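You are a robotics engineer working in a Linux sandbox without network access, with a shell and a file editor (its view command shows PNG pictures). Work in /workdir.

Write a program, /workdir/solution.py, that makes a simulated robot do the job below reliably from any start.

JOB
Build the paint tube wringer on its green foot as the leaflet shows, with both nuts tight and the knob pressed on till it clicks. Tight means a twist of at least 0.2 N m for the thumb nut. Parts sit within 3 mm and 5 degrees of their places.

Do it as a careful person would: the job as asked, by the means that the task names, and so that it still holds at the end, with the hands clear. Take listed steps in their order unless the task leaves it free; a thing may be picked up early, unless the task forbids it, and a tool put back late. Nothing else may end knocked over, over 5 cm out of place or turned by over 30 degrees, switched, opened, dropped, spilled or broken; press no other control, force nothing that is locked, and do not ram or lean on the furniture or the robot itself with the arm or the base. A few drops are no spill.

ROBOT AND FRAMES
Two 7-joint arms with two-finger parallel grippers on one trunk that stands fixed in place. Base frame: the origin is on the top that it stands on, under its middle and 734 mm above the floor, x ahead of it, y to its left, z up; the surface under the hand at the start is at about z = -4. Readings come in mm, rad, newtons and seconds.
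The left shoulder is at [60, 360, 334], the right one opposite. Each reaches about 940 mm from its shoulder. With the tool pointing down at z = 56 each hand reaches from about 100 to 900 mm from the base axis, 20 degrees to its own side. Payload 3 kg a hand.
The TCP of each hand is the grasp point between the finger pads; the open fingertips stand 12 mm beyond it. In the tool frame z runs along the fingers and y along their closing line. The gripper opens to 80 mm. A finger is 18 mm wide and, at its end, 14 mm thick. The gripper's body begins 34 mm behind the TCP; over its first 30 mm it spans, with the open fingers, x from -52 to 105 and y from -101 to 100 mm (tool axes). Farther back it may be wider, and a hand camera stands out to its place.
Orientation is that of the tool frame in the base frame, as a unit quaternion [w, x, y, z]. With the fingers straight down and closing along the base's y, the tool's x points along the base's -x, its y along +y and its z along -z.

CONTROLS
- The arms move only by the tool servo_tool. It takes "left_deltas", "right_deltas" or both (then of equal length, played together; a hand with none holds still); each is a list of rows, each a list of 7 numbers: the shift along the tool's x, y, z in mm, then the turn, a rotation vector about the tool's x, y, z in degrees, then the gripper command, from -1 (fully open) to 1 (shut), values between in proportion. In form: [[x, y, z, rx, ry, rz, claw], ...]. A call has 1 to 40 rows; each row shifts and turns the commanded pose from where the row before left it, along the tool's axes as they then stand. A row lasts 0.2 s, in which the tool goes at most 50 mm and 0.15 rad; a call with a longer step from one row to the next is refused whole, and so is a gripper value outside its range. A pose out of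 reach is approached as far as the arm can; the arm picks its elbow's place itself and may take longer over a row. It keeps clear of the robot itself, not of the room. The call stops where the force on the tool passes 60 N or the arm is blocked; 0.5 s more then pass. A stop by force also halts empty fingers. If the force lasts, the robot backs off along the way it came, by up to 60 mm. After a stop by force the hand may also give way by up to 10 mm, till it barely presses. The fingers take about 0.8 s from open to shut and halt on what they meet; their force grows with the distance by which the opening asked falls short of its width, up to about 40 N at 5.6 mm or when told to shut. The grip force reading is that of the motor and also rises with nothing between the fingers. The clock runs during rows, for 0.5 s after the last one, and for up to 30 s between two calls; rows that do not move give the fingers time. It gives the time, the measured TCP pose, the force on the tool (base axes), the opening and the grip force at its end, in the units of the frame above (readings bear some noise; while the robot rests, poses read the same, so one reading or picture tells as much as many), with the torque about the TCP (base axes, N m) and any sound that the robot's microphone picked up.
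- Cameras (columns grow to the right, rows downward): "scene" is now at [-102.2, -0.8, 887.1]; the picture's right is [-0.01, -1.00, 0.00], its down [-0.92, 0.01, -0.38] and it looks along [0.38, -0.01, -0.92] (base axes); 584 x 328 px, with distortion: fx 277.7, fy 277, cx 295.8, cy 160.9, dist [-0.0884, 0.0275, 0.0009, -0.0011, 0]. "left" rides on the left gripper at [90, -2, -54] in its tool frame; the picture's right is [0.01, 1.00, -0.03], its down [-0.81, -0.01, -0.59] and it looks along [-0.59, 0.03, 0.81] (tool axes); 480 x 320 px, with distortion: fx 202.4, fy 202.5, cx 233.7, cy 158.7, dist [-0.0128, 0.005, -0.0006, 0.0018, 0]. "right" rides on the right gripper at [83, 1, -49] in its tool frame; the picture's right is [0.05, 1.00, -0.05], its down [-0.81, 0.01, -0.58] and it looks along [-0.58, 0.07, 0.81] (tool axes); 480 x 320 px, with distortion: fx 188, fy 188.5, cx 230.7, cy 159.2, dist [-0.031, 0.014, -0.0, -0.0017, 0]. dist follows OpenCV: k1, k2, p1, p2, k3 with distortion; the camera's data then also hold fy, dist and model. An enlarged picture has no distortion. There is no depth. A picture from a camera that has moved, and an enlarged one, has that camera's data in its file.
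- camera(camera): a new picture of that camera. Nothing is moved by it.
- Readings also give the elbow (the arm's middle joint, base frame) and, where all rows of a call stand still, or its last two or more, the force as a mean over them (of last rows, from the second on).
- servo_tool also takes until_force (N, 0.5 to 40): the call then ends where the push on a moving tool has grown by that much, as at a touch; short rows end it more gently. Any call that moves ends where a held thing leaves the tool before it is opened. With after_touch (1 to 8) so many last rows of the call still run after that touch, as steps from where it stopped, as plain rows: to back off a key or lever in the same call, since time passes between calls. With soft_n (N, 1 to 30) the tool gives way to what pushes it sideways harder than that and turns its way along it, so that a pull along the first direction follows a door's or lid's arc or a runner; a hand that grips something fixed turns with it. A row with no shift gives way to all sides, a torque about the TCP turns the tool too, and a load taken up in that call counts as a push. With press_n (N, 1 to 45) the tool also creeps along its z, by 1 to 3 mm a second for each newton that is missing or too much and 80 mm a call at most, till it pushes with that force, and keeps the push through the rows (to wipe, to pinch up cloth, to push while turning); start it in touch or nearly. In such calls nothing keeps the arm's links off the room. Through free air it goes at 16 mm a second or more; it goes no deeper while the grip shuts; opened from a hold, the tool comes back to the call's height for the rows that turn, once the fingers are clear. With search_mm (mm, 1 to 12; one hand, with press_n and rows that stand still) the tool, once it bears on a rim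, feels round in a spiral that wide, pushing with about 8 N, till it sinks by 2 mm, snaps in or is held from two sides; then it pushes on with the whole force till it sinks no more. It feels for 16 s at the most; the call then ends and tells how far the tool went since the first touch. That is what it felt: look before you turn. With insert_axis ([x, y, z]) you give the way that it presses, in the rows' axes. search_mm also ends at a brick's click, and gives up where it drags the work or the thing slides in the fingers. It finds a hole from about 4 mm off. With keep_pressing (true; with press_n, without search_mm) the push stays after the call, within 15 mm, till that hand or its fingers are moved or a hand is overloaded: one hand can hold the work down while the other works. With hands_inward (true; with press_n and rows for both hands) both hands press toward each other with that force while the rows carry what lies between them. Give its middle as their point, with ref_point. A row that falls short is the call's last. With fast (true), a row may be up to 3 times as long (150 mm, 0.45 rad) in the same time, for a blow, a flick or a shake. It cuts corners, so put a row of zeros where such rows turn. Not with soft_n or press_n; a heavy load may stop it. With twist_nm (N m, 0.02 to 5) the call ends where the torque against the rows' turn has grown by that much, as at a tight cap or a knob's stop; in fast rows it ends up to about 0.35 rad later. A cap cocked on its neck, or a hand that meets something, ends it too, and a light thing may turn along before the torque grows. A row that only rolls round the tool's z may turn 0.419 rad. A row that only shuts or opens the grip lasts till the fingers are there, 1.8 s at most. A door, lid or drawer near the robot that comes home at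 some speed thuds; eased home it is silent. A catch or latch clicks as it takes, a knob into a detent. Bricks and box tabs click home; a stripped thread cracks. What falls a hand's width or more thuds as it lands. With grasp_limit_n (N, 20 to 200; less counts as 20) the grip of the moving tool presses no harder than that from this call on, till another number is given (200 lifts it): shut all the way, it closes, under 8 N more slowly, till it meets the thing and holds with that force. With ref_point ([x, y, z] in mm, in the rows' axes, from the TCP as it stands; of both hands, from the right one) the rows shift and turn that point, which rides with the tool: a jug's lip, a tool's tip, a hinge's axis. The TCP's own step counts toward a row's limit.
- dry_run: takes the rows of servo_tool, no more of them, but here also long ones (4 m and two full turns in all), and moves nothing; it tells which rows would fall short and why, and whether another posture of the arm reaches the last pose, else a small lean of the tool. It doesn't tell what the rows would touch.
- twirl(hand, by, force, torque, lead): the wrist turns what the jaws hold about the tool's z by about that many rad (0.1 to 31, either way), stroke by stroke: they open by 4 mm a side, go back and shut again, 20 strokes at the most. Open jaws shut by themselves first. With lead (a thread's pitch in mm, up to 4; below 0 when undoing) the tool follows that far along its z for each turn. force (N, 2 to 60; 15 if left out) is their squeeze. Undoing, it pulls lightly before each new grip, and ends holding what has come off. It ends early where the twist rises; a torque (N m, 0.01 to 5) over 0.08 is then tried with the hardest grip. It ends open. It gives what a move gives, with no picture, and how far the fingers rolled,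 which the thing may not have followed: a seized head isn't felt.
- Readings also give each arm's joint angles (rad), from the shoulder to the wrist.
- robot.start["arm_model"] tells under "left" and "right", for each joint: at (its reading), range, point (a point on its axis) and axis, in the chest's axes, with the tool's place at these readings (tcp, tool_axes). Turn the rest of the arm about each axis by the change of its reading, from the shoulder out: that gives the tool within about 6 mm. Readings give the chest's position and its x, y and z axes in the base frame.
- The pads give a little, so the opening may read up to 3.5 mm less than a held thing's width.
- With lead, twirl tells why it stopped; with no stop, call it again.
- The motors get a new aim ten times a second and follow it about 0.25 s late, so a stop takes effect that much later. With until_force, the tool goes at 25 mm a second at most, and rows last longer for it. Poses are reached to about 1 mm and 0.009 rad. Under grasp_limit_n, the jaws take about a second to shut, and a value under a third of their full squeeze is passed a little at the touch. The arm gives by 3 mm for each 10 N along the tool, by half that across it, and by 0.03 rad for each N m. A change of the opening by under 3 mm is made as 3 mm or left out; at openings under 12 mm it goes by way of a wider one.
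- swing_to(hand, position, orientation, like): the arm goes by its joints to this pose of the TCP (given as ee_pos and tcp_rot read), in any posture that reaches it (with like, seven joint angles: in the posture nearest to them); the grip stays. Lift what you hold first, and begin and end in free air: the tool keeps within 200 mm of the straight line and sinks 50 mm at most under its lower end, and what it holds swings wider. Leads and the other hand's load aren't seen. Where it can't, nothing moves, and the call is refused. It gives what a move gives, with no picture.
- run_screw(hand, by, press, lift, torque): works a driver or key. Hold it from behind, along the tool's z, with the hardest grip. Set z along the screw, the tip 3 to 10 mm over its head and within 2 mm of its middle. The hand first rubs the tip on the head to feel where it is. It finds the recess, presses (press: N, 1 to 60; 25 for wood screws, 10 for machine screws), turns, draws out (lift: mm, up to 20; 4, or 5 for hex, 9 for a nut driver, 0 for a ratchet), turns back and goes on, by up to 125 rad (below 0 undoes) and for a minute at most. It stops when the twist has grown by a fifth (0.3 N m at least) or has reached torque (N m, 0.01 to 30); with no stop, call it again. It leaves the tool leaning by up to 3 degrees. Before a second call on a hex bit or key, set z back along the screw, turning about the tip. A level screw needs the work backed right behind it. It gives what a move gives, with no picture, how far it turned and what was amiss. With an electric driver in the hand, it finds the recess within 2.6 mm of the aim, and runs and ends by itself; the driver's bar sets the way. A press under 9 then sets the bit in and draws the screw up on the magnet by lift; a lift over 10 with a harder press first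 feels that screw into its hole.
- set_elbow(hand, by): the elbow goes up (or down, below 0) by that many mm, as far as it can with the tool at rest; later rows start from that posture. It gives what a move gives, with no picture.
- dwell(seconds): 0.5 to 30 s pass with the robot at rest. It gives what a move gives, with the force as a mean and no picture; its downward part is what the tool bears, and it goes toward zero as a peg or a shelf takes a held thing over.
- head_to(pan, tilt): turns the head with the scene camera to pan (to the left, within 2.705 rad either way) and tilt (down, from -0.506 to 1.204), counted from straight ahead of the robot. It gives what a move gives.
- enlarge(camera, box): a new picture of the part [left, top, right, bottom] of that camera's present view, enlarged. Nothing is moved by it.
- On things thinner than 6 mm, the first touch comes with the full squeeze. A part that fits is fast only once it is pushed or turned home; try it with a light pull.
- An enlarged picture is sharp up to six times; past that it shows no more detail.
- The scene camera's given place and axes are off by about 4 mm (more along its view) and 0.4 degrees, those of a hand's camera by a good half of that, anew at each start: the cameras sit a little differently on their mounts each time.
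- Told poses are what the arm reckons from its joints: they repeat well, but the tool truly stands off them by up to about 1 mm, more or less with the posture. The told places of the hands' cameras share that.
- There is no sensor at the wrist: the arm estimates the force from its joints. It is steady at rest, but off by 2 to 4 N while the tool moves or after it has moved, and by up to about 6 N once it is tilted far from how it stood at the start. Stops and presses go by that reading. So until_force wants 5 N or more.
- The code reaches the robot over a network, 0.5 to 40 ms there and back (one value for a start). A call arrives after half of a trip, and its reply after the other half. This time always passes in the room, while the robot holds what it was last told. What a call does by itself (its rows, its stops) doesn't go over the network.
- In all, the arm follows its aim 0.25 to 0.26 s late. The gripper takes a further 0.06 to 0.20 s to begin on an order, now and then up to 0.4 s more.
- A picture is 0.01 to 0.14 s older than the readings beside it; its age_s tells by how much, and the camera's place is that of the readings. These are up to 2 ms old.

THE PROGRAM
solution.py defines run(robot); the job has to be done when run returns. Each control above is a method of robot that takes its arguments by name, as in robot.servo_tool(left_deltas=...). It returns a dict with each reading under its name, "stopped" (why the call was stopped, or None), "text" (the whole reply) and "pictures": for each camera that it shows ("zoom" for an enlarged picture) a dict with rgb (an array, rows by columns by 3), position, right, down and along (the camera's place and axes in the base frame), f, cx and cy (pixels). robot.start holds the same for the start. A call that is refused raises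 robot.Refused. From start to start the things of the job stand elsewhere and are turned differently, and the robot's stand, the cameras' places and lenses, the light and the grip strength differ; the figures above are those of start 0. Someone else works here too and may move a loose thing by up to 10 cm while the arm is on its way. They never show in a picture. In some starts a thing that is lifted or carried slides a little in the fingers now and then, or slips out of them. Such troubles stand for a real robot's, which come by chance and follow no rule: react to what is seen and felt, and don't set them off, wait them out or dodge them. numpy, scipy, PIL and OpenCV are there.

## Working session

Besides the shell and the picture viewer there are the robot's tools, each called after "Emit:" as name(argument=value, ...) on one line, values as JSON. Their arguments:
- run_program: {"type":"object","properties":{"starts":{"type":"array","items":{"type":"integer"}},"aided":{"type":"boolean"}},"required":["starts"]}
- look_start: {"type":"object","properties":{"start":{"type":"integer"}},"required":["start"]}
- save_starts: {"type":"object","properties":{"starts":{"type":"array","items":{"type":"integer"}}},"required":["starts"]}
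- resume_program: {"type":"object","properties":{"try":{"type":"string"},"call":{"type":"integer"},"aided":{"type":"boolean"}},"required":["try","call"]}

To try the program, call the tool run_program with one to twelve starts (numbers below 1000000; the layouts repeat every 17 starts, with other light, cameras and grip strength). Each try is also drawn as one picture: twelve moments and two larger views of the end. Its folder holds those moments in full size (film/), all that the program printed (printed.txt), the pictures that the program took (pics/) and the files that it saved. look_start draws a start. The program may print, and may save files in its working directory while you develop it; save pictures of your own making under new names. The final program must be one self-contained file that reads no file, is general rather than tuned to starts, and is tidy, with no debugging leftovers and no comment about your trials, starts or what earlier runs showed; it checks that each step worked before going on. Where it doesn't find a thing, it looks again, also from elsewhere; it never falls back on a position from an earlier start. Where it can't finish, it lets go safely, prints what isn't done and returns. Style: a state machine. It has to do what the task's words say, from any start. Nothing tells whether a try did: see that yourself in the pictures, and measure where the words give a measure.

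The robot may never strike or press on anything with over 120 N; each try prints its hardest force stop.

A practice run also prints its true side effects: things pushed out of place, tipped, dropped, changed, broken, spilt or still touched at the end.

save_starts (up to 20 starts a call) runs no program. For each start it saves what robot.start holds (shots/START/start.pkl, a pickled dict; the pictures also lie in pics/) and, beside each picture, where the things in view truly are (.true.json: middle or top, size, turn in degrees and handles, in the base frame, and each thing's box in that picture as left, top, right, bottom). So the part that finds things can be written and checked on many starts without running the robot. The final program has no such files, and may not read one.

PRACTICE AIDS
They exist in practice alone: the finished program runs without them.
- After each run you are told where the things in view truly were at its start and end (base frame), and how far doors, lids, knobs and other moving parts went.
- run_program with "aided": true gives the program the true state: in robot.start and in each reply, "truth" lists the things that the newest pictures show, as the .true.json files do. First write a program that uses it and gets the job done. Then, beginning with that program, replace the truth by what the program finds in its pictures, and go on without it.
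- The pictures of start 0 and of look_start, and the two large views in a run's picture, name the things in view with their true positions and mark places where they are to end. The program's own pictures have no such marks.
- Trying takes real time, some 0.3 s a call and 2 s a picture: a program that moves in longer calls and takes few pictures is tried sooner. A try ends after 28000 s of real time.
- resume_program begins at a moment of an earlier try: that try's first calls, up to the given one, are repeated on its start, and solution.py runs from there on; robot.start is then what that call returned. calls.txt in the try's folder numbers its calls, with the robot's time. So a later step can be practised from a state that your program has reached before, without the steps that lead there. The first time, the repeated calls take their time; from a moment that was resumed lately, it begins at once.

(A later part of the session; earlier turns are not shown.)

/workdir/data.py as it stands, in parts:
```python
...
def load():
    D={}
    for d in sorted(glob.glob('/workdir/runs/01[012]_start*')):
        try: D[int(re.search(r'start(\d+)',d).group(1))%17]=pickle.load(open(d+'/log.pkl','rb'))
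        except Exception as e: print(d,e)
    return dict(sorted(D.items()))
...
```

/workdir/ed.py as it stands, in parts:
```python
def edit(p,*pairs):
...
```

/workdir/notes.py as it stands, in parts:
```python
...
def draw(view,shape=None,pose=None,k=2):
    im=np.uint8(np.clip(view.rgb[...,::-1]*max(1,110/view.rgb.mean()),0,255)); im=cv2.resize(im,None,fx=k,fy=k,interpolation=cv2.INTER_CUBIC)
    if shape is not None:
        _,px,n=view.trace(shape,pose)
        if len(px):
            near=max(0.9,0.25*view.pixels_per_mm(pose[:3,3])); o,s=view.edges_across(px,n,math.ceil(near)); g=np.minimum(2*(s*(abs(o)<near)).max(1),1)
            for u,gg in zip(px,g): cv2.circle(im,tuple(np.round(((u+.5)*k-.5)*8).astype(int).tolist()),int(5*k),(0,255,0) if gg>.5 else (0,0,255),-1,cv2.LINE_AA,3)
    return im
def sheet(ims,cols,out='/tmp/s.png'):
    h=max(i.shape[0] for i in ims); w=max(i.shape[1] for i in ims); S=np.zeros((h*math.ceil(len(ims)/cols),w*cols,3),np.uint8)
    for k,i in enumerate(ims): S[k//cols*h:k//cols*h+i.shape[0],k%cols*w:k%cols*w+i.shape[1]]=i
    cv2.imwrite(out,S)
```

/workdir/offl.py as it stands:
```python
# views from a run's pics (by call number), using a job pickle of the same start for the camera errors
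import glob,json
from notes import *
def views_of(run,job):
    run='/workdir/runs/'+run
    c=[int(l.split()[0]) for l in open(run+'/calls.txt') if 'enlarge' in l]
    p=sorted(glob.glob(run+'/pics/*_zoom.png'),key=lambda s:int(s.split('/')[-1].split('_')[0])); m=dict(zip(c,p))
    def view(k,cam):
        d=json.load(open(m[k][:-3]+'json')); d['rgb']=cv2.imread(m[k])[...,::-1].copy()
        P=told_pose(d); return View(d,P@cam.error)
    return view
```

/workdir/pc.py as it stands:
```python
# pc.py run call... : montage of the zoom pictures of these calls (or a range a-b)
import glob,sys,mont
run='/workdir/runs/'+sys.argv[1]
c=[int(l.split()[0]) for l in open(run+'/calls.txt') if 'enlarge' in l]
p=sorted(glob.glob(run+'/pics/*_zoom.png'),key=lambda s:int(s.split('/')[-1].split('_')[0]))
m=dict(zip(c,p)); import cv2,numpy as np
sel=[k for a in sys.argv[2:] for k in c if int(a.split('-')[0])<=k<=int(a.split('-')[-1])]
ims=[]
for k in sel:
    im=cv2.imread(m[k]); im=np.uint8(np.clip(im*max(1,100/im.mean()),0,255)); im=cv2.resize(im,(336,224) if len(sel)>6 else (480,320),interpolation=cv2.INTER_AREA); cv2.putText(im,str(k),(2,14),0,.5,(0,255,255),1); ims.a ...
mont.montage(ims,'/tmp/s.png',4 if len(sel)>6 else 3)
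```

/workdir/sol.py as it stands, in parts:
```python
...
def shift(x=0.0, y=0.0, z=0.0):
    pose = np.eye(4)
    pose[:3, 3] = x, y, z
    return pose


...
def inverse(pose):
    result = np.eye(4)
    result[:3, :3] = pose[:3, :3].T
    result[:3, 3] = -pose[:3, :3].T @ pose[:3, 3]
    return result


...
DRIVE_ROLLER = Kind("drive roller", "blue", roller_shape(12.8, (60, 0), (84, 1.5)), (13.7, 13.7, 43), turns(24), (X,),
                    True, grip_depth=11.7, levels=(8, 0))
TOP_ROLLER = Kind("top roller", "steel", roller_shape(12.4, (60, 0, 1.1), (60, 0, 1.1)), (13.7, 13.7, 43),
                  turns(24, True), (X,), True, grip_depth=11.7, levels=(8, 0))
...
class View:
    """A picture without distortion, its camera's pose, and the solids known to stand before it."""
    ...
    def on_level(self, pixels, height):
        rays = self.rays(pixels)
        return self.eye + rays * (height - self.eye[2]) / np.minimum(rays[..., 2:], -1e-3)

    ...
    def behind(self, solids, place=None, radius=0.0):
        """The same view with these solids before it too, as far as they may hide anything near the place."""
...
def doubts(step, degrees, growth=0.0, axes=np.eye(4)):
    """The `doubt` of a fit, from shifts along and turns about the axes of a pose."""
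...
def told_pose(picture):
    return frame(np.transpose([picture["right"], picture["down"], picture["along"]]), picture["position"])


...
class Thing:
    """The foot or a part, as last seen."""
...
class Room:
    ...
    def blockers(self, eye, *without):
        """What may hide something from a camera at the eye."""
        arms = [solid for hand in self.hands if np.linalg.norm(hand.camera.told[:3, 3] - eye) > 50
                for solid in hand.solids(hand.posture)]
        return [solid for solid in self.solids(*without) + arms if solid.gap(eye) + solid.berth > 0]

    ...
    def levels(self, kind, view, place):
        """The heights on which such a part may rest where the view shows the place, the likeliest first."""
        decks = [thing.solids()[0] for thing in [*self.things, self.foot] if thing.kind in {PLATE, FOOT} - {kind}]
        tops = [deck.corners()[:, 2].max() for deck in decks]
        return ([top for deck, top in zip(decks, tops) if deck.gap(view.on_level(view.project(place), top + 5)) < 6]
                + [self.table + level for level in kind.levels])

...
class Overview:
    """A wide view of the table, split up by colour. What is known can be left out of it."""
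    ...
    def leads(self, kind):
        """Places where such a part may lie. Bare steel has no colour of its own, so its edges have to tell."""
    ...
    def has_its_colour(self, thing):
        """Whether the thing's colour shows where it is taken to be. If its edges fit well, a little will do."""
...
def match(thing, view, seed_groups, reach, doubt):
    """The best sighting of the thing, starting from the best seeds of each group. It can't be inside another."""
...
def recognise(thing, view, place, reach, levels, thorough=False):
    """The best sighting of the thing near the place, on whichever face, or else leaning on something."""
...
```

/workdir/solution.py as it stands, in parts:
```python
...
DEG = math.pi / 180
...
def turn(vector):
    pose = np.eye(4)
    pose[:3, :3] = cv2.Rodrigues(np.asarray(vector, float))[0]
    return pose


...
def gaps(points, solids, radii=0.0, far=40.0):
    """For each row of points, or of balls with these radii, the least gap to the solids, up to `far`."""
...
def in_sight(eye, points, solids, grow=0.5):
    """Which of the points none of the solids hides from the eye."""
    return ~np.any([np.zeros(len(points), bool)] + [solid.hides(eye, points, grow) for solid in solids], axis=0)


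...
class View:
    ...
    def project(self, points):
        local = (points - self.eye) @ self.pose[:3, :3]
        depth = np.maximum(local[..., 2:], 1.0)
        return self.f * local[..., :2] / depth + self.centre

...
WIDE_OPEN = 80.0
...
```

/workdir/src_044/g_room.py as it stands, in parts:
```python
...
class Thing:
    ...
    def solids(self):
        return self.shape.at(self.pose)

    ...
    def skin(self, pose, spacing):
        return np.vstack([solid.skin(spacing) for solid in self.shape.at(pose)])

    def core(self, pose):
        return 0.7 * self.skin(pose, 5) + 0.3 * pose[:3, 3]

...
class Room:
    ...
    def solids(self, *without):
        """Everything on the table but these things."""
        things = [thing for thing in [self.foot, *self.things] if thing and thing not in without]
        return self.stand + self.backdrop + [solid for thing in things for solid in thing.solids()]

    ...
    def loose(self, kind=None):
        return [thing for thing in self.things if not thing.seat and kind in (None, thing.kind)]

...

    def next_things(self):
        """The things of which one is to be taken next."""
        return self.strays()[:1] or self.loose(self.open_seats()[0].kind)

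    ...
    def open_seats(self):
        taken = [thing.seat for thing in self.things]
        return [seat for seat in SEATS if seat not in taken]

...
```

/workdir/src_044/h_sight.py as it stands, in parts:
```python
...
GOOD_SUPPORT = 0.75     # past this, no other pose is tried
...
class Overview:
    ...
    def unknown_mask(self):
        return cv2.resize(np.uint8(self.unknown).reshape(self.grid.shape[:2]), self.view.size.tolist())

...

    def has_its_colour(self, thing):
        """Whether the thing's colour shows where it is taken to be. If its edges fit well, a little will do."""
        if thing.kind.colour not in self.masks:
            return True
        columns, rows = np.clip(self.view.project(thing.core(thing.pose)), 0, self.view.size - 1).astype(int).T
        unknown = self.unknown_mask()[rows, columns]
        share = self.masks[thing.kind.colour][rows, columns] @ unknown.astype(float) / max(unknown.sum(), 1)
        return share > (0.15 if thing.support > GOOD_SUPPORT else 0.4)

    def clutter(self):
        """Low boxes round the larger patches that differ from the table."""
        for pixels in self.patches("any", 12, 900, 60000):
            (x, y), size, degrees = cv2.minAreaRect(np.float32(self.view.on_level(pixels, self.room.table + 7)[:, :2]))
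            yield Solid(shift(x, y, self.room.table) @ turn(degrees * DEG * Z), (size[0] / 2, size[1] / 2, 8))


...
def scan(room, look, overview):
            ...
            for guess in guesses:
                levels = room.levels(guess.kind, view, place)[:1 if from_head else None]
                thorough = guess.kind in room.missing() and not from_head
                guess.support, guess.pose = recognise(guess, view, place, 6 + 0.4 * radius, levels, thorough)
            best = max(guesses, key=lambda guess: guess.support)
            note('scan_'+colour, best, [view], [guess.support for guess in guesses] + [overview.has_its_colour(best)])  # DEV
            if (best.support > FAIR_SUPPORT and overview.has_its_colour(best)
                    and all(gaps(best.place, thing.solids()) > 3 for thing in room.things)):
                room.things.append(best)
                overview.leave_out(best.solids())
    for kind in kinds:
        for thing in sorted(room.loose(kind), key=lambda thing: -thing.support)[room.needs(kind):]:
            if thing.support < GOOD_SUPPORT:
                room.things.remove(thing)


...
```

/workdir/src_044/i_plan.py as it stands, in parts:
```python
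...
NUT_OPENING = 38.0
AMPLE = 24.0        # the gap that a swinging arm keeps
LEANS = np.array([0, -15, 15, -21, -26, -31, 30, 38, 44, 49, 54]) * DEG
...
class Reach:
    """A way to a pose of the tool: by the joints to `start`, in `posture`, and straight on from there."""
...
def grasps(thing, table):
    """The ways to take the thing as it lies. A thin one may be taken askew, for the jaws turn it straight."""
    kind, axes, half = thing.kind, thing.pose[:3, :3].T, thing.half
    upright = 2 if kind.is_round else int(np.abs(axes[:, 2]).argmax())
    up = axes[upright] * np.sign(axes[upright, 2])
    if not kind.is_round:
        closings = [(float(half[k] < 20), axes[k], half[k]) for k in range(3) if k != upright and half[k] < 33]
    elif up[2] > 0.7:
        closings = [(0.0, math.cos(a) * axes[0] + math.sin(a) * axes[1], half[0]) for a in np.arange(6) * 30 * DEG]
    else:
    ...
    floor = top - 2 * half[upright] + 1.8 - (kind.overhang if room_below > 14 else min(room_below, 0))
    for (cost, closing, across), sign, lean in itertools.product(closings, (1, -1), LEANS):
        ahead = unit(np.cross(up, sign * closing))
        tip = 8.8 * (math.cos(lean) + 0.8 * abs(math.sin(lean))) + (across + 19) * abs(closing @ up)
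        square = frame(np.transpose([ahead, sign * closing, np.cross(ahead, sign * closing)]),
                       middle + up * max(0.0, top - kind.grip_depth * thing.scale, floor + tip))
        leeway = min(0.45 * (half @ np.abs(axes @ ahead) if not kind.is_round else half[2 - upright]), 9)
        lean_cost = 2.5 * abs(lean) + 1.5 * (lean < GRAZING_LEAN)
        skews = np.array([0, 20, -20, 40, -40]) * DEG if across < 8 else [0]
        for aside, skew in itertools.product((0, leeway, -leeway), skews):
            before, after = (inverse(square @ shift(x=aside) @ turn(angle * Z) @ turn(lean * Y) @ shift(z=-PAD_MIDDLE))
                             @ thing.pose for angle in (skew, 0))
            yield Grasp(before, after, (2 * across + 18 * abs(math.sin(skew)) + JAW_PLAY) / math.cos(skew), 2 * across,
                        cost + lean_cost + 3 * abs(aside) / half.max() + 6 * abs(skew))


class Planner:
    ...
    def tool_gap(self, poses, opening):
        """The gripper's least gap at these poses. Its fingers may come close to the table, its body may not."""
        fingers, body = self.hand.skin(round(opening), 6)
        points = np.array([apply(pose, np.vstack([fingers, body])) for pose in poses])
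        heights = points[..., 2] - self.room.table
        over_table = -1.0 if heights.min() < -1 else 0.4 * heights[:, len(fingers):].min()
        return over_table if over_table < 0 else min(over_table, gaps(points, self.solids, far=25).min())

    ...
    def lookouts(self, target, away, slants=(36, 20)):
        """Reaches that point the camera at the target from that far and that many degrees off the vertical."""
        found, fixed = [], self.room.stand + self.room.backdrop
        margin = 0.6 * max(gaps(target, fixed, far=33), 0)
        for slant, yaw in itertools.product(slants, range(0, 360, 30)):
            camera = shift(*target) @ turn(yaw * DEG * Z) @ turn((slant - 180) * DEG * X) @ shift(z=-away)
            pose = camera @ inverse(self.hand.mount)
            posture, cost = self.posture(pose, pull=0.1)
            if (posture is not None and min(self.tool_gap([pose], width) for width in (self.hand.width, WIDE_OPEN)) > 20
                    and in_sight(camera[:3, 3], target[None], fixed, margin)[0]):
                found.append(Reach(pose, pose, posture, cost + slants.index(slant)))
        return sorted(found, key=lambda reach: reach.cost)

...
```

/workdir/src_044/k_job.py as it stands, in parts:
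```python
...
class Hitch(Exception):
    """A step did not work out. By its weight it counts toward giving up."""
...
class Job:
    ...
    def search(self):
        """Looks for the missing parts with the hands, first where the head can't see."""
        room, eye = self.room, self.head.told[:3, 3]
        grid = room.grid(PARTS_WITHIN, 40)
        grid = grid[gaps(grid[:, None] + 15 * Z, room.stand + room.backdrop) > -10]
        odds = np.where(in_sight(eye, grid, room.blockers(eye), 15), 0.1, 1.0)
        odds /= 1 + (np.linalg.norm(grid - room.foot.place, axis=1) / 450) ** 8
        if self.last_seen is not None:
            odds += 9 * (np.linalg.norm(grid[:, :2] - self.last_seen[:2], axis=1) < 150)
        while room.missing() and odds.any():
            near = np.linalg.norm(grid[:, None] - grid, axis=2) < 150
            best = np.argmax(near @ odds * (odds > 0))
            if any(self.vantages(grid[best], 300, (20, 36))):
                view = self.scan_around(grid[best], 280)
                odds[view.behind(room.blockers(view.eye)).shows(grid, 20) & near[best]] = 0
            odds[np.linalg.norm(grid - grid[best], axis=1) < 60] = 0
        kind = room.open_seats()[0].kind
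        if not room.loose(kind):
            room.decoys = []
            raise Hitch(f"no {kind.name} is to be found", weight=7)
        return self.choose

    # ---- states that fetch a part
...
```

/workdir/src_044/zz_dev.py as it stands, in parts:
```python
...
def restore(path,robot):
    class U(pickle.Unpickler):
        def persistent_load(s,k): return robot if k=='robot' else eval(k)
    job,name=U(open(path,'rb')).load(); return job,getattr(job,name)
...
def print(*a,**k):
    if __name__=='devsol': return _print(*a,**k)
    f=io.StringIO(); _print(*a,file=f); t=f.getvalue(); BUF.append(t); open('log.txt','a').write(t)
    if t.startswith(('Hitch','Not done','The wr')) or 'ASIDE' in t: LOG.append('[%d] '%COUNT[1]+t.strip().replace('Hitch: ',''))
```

```bash
cd /workdir; cat > /tmp/a.py <<'EOF'
from offl import *
OUT[0]='/tmp'
job,_=restore('runs/045_start133/job0037.pkl',None); room=job.room; head=job.head
V=views_of('047_start218',job); head.error=np.eye(4)
d=json.load(open(sorted(glob.glob('runs/047_start218/pics/*_scene.json'))[-1])); head.told=told_pose(d)
print(sorted(glob.glob('runs/047_start218/pics/*_scene.json')))
import glob
run='runs/047_start218'
c=[int(l.split()[0]) for l in open(run+'/calls.txt') if 'enlarge' in l]
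p=sorted(glob.glob(run+'/pics/*_zoom.png'),key=lambda s:int(s.split('/')[-1].split('_')[0])); M=dict(zip(c,p))
def V(k):
    d=json.load(open(M[k][:-3]+'json')); d['rgb']=cv2.imread(M[k])[...,::-1].copy()
    return View(d,head.told@head.error@inverse(head.told)@told_pose(d))
foot=room.foot; v=V(36); v=v.behind(room.blockers(v.eye,foot))
s,pose=match(foot,v,[[foot.pose]],20,doubts((5,5,0),0)); print(s,pose[:3,3]-foot.place)
head.error=inverse(head.told)@foot.pose@inverse(pose)@head.told@head.error
ov=Overview(room,V(43)); ims=[]
for kind,ks in ((DRIVE_ROLLER,[44]),(TOP_ROLLER,[48,49,50])):
    L=ov.leads(kind); print(kind.name,L)
    for k in ks:
        v=V(k); place=v.on_level(v.size/2,room.table+20) if kind is TOP_ROLLER else L[0]
        t=Thing(kind,shift(*place),room.scale)
        t.support,t.pose=recognise(t,v,place,6+.4*t.radius,room.levels(kind,v,place)[:1])
        print(k,round(t.support,2),ps(t.pose),ov.has_its_colour(t)); ims.append(draw(v,t.shape,t.pose,3)[250:750,550:1200])
sheet(ims,2)
EOF
python3 - < /tmp/a.py; grep -v -E '^[0-9]+ [0-9.]+ s [a-z_]+$' runs/047_start218/calls.txt | head
```

```text
['runs/047_start218/pics/000_scene.json', 'runs/047_start218/pics/002_scene.json']
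0.6425285648463969 [-1.75 -2.8   0.  ]
drive roller [array([ 325.46, -116.59,   12.43])]
44 0.57 [ 324.3 -116.2   15.4] [-85.6 -51.4 -69.2] True
top roller [array([ 383.62, -104.4 ,   12.43]), array([ 323.86, -115.83,   12.43]), array([240.24,  56.49,  12.43])]
48 0.62 [ 387.3 -105.8   13.2] [ 59.  -75.4  58.9] True
49 0.75 [ 324.6 -116.1   14.8] [ 58.9 -75.1  59.1] True
50 0.35 [386.7 -87.6  14.8] [ 55.9 -76.9  55.9] True
```

View /tmp/s.png

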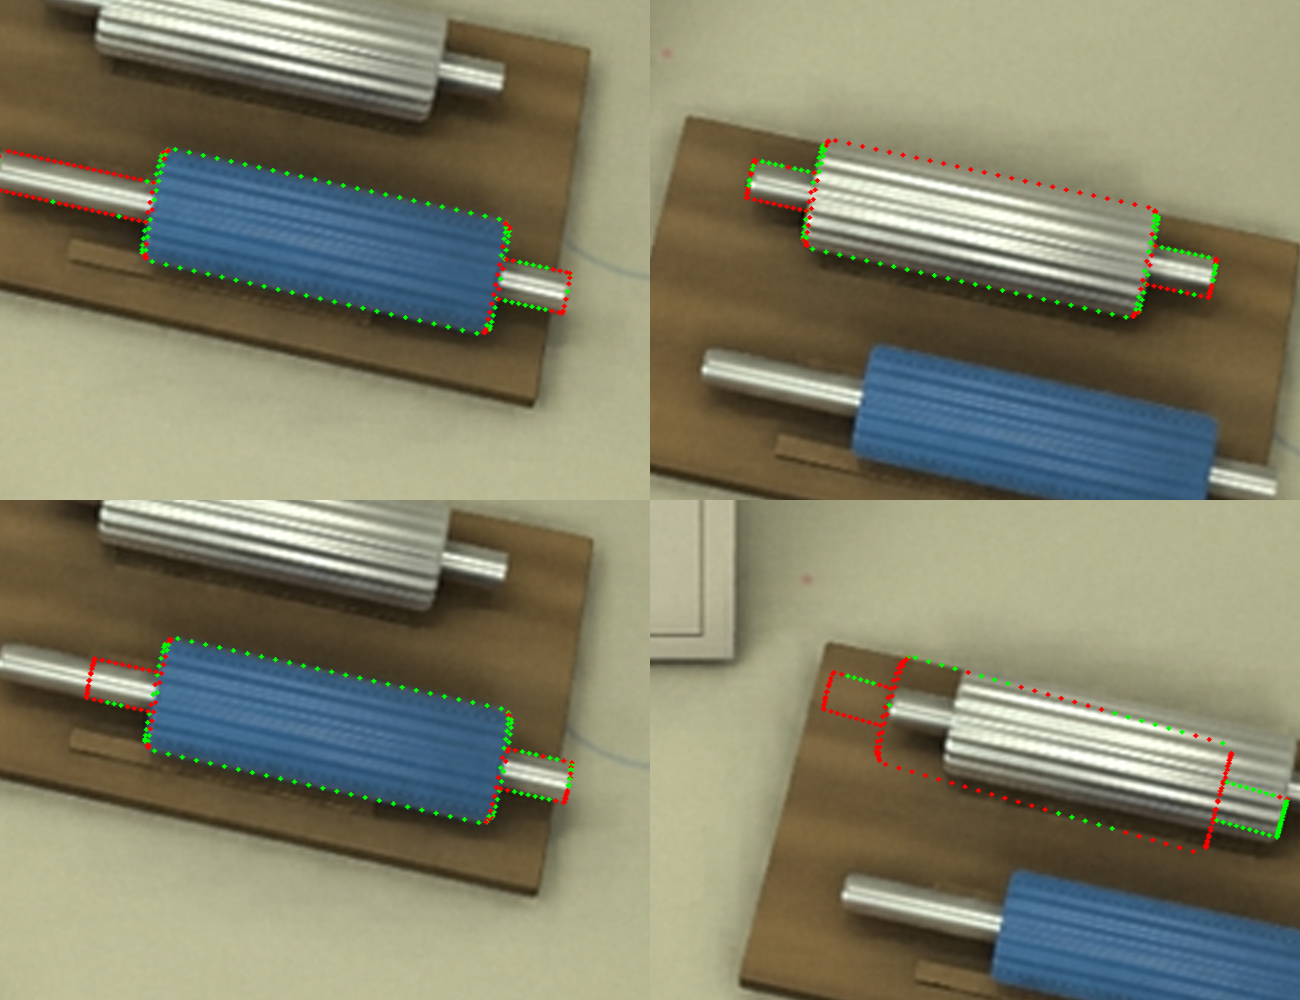

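```bash
cd /workdir; awk '{d=$2-p; p=$2; if($4=="dwell")n++; if(n>=3 && k++<175) printf "%s:%s%s ", $1, substr($4,1,2), ($4=="enlarge"?"":sprintf("%.1f",d))} END{print ""}' runs/047_start218/calls.txt
```

```text
413:dw1.1 414:en 415:en 416:en 417:se1.0 418:se5.2 419:se0.7 420:se0.8 421:en 422:se1.4 423:se1.9 424:en 425:en 426:en 427:sw2.4 428:sw1.5 429:se1.2 430:en 431:en 432:dw1.3 433:sw4.4 434:sw3.5 435:sw3.4 436:sw0.9 437:sw1.0 438:se1.7 439:en 440:en 441:se1.9 442:en 443:se1.7 444:se1.5 445:se0.8 446:se1.4 447:se0.9 448:dw1.0 449:se1.4 450:sw1.9 451:sw2.0 452:sw2.1 453:en 454:en 455:en 456:en 457:en 458:en 459:en 460:en 461:sw2.2 462:sw1.5 463:se1.1 464:en 465:en 466:sw2.6 467:se1.1 468:en 469:sw1.7 470:se1.1 471:en 472:sw2.0 473:se1.2 474:en 475:sw3.9 476:sw3.6 477:se1.1 478:en 479:en 480:sw2.4 481:se1.2 482:en 483:sw1.9 484:se1.1 485:en 486:sw3.3 487:sw2.4 488:sw1.0 489:se1.2 490:en 491:en 492:sw5.1 493:sw1.7 494:sw1.9 495:sw1.1 496:se1.1 497:en 498:sw2.7 499:se1.1 500:en 501:sw2.6 502:sw2.4 503:sw1.5 504:se2.7 505:en 506:en 507:sw3.0 508:sw1.5 509:sw2.5 510:se1.1 511:en 512:sw2.5 513:se1.1 514:en 515:en 516:en 517:en 518:sw4.8 519:sw2.4 520:sw1.7 521:sw1.9 522:se1.1 523:en 524:sw2.3 525:se1.2 526:en 527:en 528:sw1.9 529:sw2.0 530:se1.2 531:en 532:sw5.6 533:sw1.4 534:se1.1 535:en 536:en 537:sw3.8 538:sw2.0 539:sw1.8 540:se1.1 541:en 542:en 543:sw3.2 544:sw1.9 545:sw1.7 546:sw1.7 547:se1.1 548:en 549:en 550:sw2.1 551:se1.1 552:en 553:sw3.2 554:sw2.4 555:sw2.5 556:sw2.2 557:se1.2 558:en 559:sw2.7 560:se1.1 561:en 562:en 563:sw4.1 564:sw1.8 565:sw1.6 566:se1.1 567:en 568:en 569:sw3.0 570:sw1.7 571:sw2.6 572:sw1.8 573:se1.9 574:en 575:sw2.4 576:sw1.7 577:sw1.3 578:se1.1 579:en 580:en 581:en 582:sw3.9 583:se1.1 584:en 585:sw2.8 586:se1.1 587:en 
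```

```bash
cd /workdir; grep dwell runs/047_start218/calls.txt | cut -d' ' -f1 | tr '\n' ' '; echo; python3 - <<'EOF'
L=[l.split() for l in open('/workdir/runs/047_start218/calls.txt')]
d=[float(b[1])-float(a[1]) for a,b in zip([['0','0']]+L,L)]
dw=[i for i,l in enumerate(L) if l[3]=='dwell' and i>450]
keep=sorted({j for i in dw for j in range(i-14,i+15) if j<len(L)})
print(' '.join('%s:%s%s'%(L[j][0],L[j][3][:2],'' if L[j][3]=='enlarge' else '%.1f'%d[j]) for j in keep[:150]))
EOF
```

```text
6 11 413 432 448 796 810 1114 1126 1135 1150 1452 1742 2033 
782:se4.0 783:en 784:se1.7 785:se1.3 786:se0.8 787:se1.7 788:en 789:sw1.9 790:sw1.9 791:sw1.4 792:sw1.6 793:sw2.5 794:sw2.6 795:sw3.9 796:dw1.0 797:en 798:en 799:en 800:se1.3 801:se4.1 802:se0.7 803:se0.8 804:en 805:se1.8 806:se1.6 807:en 808:en 809:en 810:dw1.3 811:sw1.6 812:sw1.7 813:en 814:en 815:en 816:en 817:en 818:en 819:en 820:en 821:en 822:sw2.5 823:se1.6 824:en 1100:en 1101:sw13.3 1102:sw2.4 1103:sw1.5 1104:sw1.6 1105:se1.7 1106:en 1107:en 1108:se2.0 1109:en 1110:se1.6 1111:se1.4 1112:se1.3 1113:se2.0 1114:dw1.0 1115:sw13.7 1116:sw1.6 1117:sw2.9 1118:sw2.1 1119:sw2.0 1120:sw0.9 1121:sw1.1 1122:se1.5 1123:en 1124:en 1125:en 1126:dw2.4 1127:sw16.6 1128:sw2.1 1129:sw2.6 1130:sw1.1 1131:sw2.4 1132:se1.7 1133:en 1134:en 1135:dw1.3 1136:sw16.1 1137:sw1.0 1138:se1.6 1139:en 1140:en 1141:en 1142:se2.4 1143:en 1144:se1.6 1145:se1.4 1146:se0.7 1147:se2.0 1148:en 1149:sw3.2 1150:dw1.0 1151:en 1152:en 1153:en 1154:se1.2 1155:se6.5 1156:se0.7 1157:se0.8 1158:en 1159:se2.7 1160:se2.1 1161:en 1162:en 1163:en 1164:sw1.7 1438:sw2.9 1439:sw2.8 1440:sw2.7 1441:se1.1 1442:en 1443:en 1444:en 1445:en 1446:sw3.6 1447:sw2.7 1448:sw1.0 1449:se1.1 1450:en 1451:en 1452:dw1.5 1453:sw1.3 1454:sw2.4 1455:en 1456:en 1457:en 1458:en 1459:en 1460:en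 1461:en 1462:en 1463:sw2.5 1464:se1.1 1465:en 1466:sw2.0 1728:sw2.8 1729:sw1.6 1730:se1.2 1731:en 1732:sw2.2 1733:sw2.8 1734:sw3.0 1735:sw2.7 1736:se1.2 1737:en 1738:en 1739:en 1740:en
```

```bash
cd /workdir; python3 - 047_start218 804-809 1106-1109 1123-1124 1139 1143 1148 < pc.py; ls runs/047_start218/pics | sed 's/.*_//' | sort | uniq -c
```

```text
      1 left.json
      1 left.png
      1 right.json
      1 right.png
      2 scene.json
      2 scene.png
    768 zoom.json
    768 zoom.png
```

View /tmp/s.png

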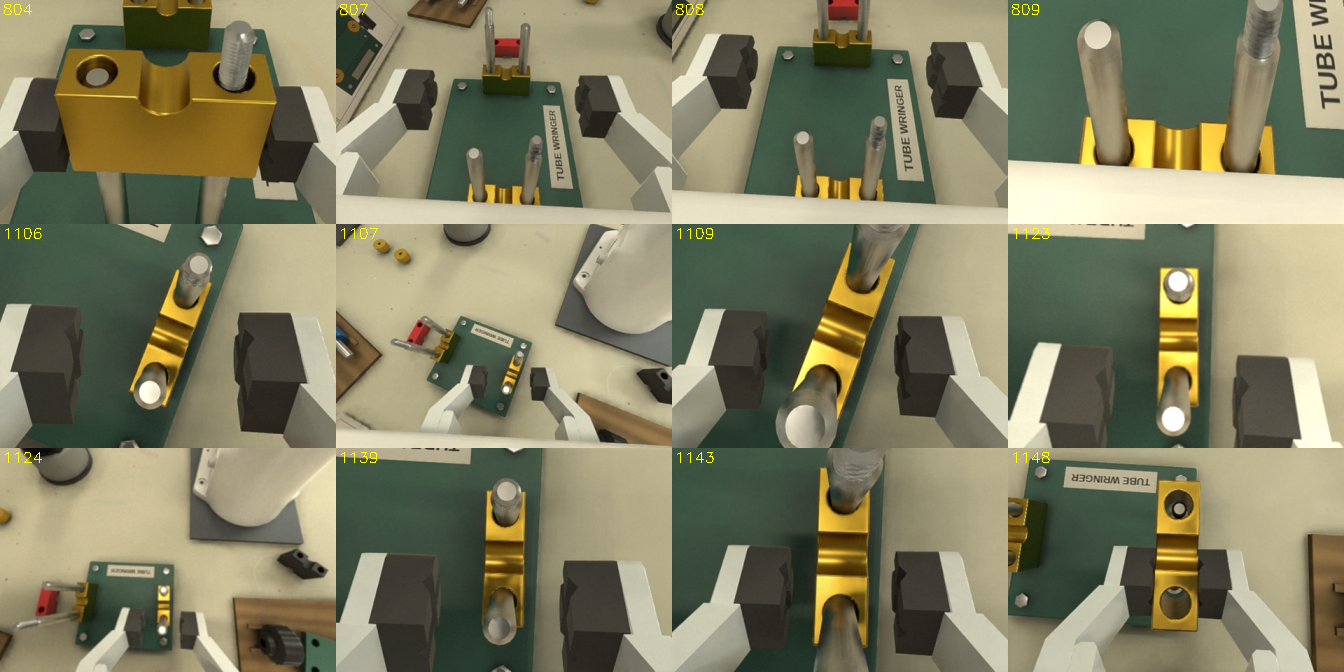

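```bash
cd /workdir; cat > /tmp/e.py <<'EOF'
from ed import edit
edit('i_plan.py',
('''    """The ways to take the thing as it lies. A thin one may be taken askew, for the jaws turn it straight."""''',
 '''    """The ways to take the thing as it lies. A thin, free one may be taken askew, for the jaws turn it straight."""'''),
('''* DEG if across < 8 else [0]''','''* DEG if across < 8 and thing.way is None else [0]'''),
('''        """Reaches that point the camera at the target from that far and that many degrees off the vertical."""
''','''        """Reaches that point the camera at the target from at least that far, that many degrees off the vertical."""
'''),
('''            camera = shift(*target) @ turn(yaw * DEG * Z) @ turn((slant - 180) * DEG * X) @ shift(z=-away)
            pose = camera @ inverse(self.hand.mount)
            posture, cost = self.posture(pose, pull=0.1)
            if (posture is not None and min(self.tool_gap([pose], width) for width in (self.hand.width, WIDE_OPEN)) > 20
                    and in_sight(camera[:3, 3], target[None], fixed, margin)[0]):
                found.append(Reach(pose, pose, posture, cost + slants.index(slant)))
''','''            line = shift(*target) @ turn(yaw * DEG * Z) @ turn((slant - 180) * DEG * X)
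            for back in range(away, FARTHEST_LOOK + 1, 50):
                camera = line @ shift(z=-back)
                pose = camera @ inverse(self.hand.mount)
                posture, cost = self.posture(pose, pull=0.1)
                if (posture is not None and in_sight(camera[:3, 3], target[None], fixed, margin)[0]
                        and min(self.tool_gap([pose], width) for width in (self.hand.width, WIDE_OPEN)) > 20):
                    found.append(Reach(pose, pose, posture, cost + slants.index(slant) + (back - away) / 30))
                    break
'''),
('''AMPLE = 24.0 ''','''FARTHEST_LOOK = 320  # of a hand's camera
AMPLE = 24.0 '''))
edit('h_sight.py',
(('''    def has_its_colour(self, thing):''','''    def clutter(self):'''),
'''    def share_of(self, colour, thing):
        """How much of the thing's place in the picture has that colour."""
        columns, rows = np.clip(self.view.project(thing.core(thing.pose)), 0, self.view.size - 1).astype(int).T
        unknown = self.unknown_mask()[rows, columns]
        return self.masks[colour][rows, columns] @ unknown.astype(float) / max(unknown.sum(), 1)

    def has_its_colour(self, thing):
        """Whether the thing's colour shows where it is taken to be. If its edges fit well, a little will do.

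        The steel roller has only to differ from the drive roller, which has much the same edges.
        """
        if thing.kind is TOP_ROLLER:
            return self.share_of(DRIVE_ROLLER.colour, thing) < 0.25
        return self.share_of(thing.kind.colour, thing) > (0.15 if thing.support > GOOD_SUPPORT else 0.4)

'''),
('''                room.things.append(best)
''','''                best.way = Z if room.is_on_post(best) else None
                room.things.append(best)
'''))
edit('g_room.py',
('''    def next_things(self):''','''    def is_on_post(self, thing):
        return gaps(thing.skin(thing.pose, 3), self.foot.solids()[1:]) < -1.5

    def next_things(self):'''))
edit('k_job.py',
('''        kind = room.open_seats()[0].kind
        if not room.loose(kind):
            room.decoys = []
            raise Hitch(f"no {kind.name} is to be found", weight=7)
        return self.choose
''','''        return self.choose if room.next_things() else self.search_afresh

    def search_afresh(self):
        """Searches again with all loose parts forgotten, as the wanted one may have been taken for another."""
        room = self.room
        room.things, room.decoys = [thing for thing in room.things if thing.seat], []
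        if self.search() != self.choose:
            raise Hitch(f"no {room.open_seats()[0].kind.name} is to be found", weight=12)
        return self.choose
'''))
EOF
python3 - < /tmp/e.py; sed -n '/def share_of/,/def resting_poses/p' src/h_sight.py; python3 build.py final; python3 - < lint.py; python3 - < /tmp/a.py; printf 'def run(robot):\n    pass\n' > solution.py
```

```text
    def share_of(self, colour, thing):
        """How much of the thing's place in the picture has that colour."""
        columns, rows = np.clip(self.view.project(thing.core(thing.pose)), 0, self.view.size - 1).astype(int).T
        unknown = self.unknown_mask()[rows, columns]
        return self.masks[colour][rows, columns] @ unknown.astype(float) / max(unknown.sum(), 1)

    def has_its_colour(self, thing):
        """Whether the thing's colour shows where it is taken to be. If its edges fit well, a little will do.

        The steel roller has only to differ from the drive roller, which has much the same edges.
        """
        if thing.kind is TOP_ROLLER:
            return self.share_of(DRIVE_ROLLER.colour, thing) < 0.25
        return self.share_of(thing.kind.colour, thing) > (0.15 if thing.support > GOOD_SUPPORT else 0.4)

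    def clutter(self):
        """Low boxes round the larger patches that differ from the table."""
        for pixels in self.patches("any", 12, 900, 60000):
            (x, y), size, degrees = cv2.minAreaRect(np.float32(self.view.on_level(pixels, self.room.table + 7)[:, :2]))
            yield Solid(shift(x, y, self.room.table) @ turn(degrees * DEG * Z), (size[0] / 2, size[1] / 2, 8))


def resting_poses(thing, up, view, place, level):
attrs stored only {'weight'}
undefined set()
long [] lines 2415
['                print(f"Hitch: {hitch}.")', '        print("The wringer is built.")', '        print("Not done:", ", ".join(seat.name for seat in self.room.open_seats()) or "parking the arms")']
['runs/047_start218/pics/000_scene.json', 'runs/047_start218/pics/002_scene.json']
0.6425285648463969 [-1.75 -2.8   0.  ]
drive roller [array([ 325.46, -116.59,   12.43])]
44 0.57 [ 324.3 -116.2   15.4] [-85.6 -51.4 -69.2] True
top roller [array([ 383.62, -104.4 ,   12.43]), array([ 323.86, -115.83,   12.43]), array([240.24,  56.49,  12.43])]
48 0.62 [ 387.3 -105.8   13.2] [ 59.  -75.4  58.9] True
49 0.75 [ 324.6 -116.1   14.8] [ 58.9 -75.1  59.1] False
50 0.35 [386.7 -87.6  14.8] [ 55.9 -76.9  55.9] True
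```

Emit:
resume_program(try="047_start218", call=1109)

```text
start 218: the program ran to its end; ended at 1745 s after 0 calls; force stops 1, the hardest at 91 N; side effects: none; picture: runs/048_start218/film.png
truly, at the start (base frame, mm): brass saddle middle [129.0, 167.0, 9.0], turned -120.0 degrees; brass saddle middle [216.0, 4.0, 9.0], turned -92.0 degrees; spacer block middle [198.0, 429.0, 9.0], turned 141.0 degrees; spacer block middle [280.0, -263.0, 9.0], turned -132.0 degrees; top block middle [383.0, 220.0, 4.0], turned 37.0 degrees; top block middle [270.0, 45.0, 4.0], turned -87.0 degrees; drive roller middle [328.0, -106.0, 15.0], turned 166.0 degrees; top roller middle [387.0, -107.0, 15.0], turned -14.0 degrees; bridge plate middle [330.0, 468.0, 16.0], turned 78.0 degrees; thumb nut middle [125.0, -152.0, 1.0], turned 44.0 degrees; thumb nut middle [132.0, -90.0, 1.0], turned 157.0 degrees; winding knob middle [306.0, 366.0, 23.0], turned -178.0 degrees; leaflet middle [525.0, 208.0, 126.0], turned -90.0 degrees; roller board middle [359.0, -100.0, -1.0], turned -104.0 degrees
truly, at the end (base frame, mm): brass saddle middle [268.0, 222.0, 22.0], turned -89.0 degrees; brass saddle middle [270.0, 112.0, 22.0], turned -89.0 degrees; spacer block middle [280.0, -263.0, 9.0], turned -132.0 degrees; top block middle [270.0, 45.0, 4.0], turned -87.0 degrees; drive roller middle [328.0, -106.0, 15.0], turned 166.0 degrees; top roller middle [387.0, -107.0, 15.0], turned -14.0 degrees; bridge plate middle [330.0, 468.0, 16.0], turned 78.0 degrees; thumb nut middle [125.0, -152.0, 1.0], turned 44.0 degrees; thumb nut middle [132.0, -90.0, 1.0], turned 157.0 degrees; winding knob middle [306.0, 366.0, 23.0], turned -178.0 degrees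; bridge board middle [304.0, 440.0, 2.0], turned -89.0 degrees; leaflet middle [525.0, 208.0, 126.0], turned -90.0 degrees; roller board middle [359.0, -100.0, -1.0], turned -104.0 degrees
```

```bash
cd /workdir; ls; wc -l src/*.py
```

```text
__pycache__
build.py
data.py
dev.py
dimfit.py
drop.py
ed.py
ends.py
final_044.py
footba.pkl
hit.py
lg.sh
lib0.py
lint.py
mont.py
notes.py
offl.py
pc.py
pics
plantest.py
rs.sh
runs
scales.pkl
shots
sighttest.py
sol.py
solution.py
src
src_030
src_032
src_036
src_037
src_040
src_044
src_old
start0
t1.py
t2.py
t3.py
t4.py
t5.py
t6.py
t7.py
t8.py
t9.py
world.py
   241 src/a_geom.py
   197 src/b_parts.py
   197 src/c_vision.py
   105 src/e_arm.py
   169 src/f_robot.py
   143 src/g_room.py
   265 src/h_sight.py
   392 src/i_plan.py
   728 src/k_job.py
    65 src/zz_dev.py
  2502 total
```

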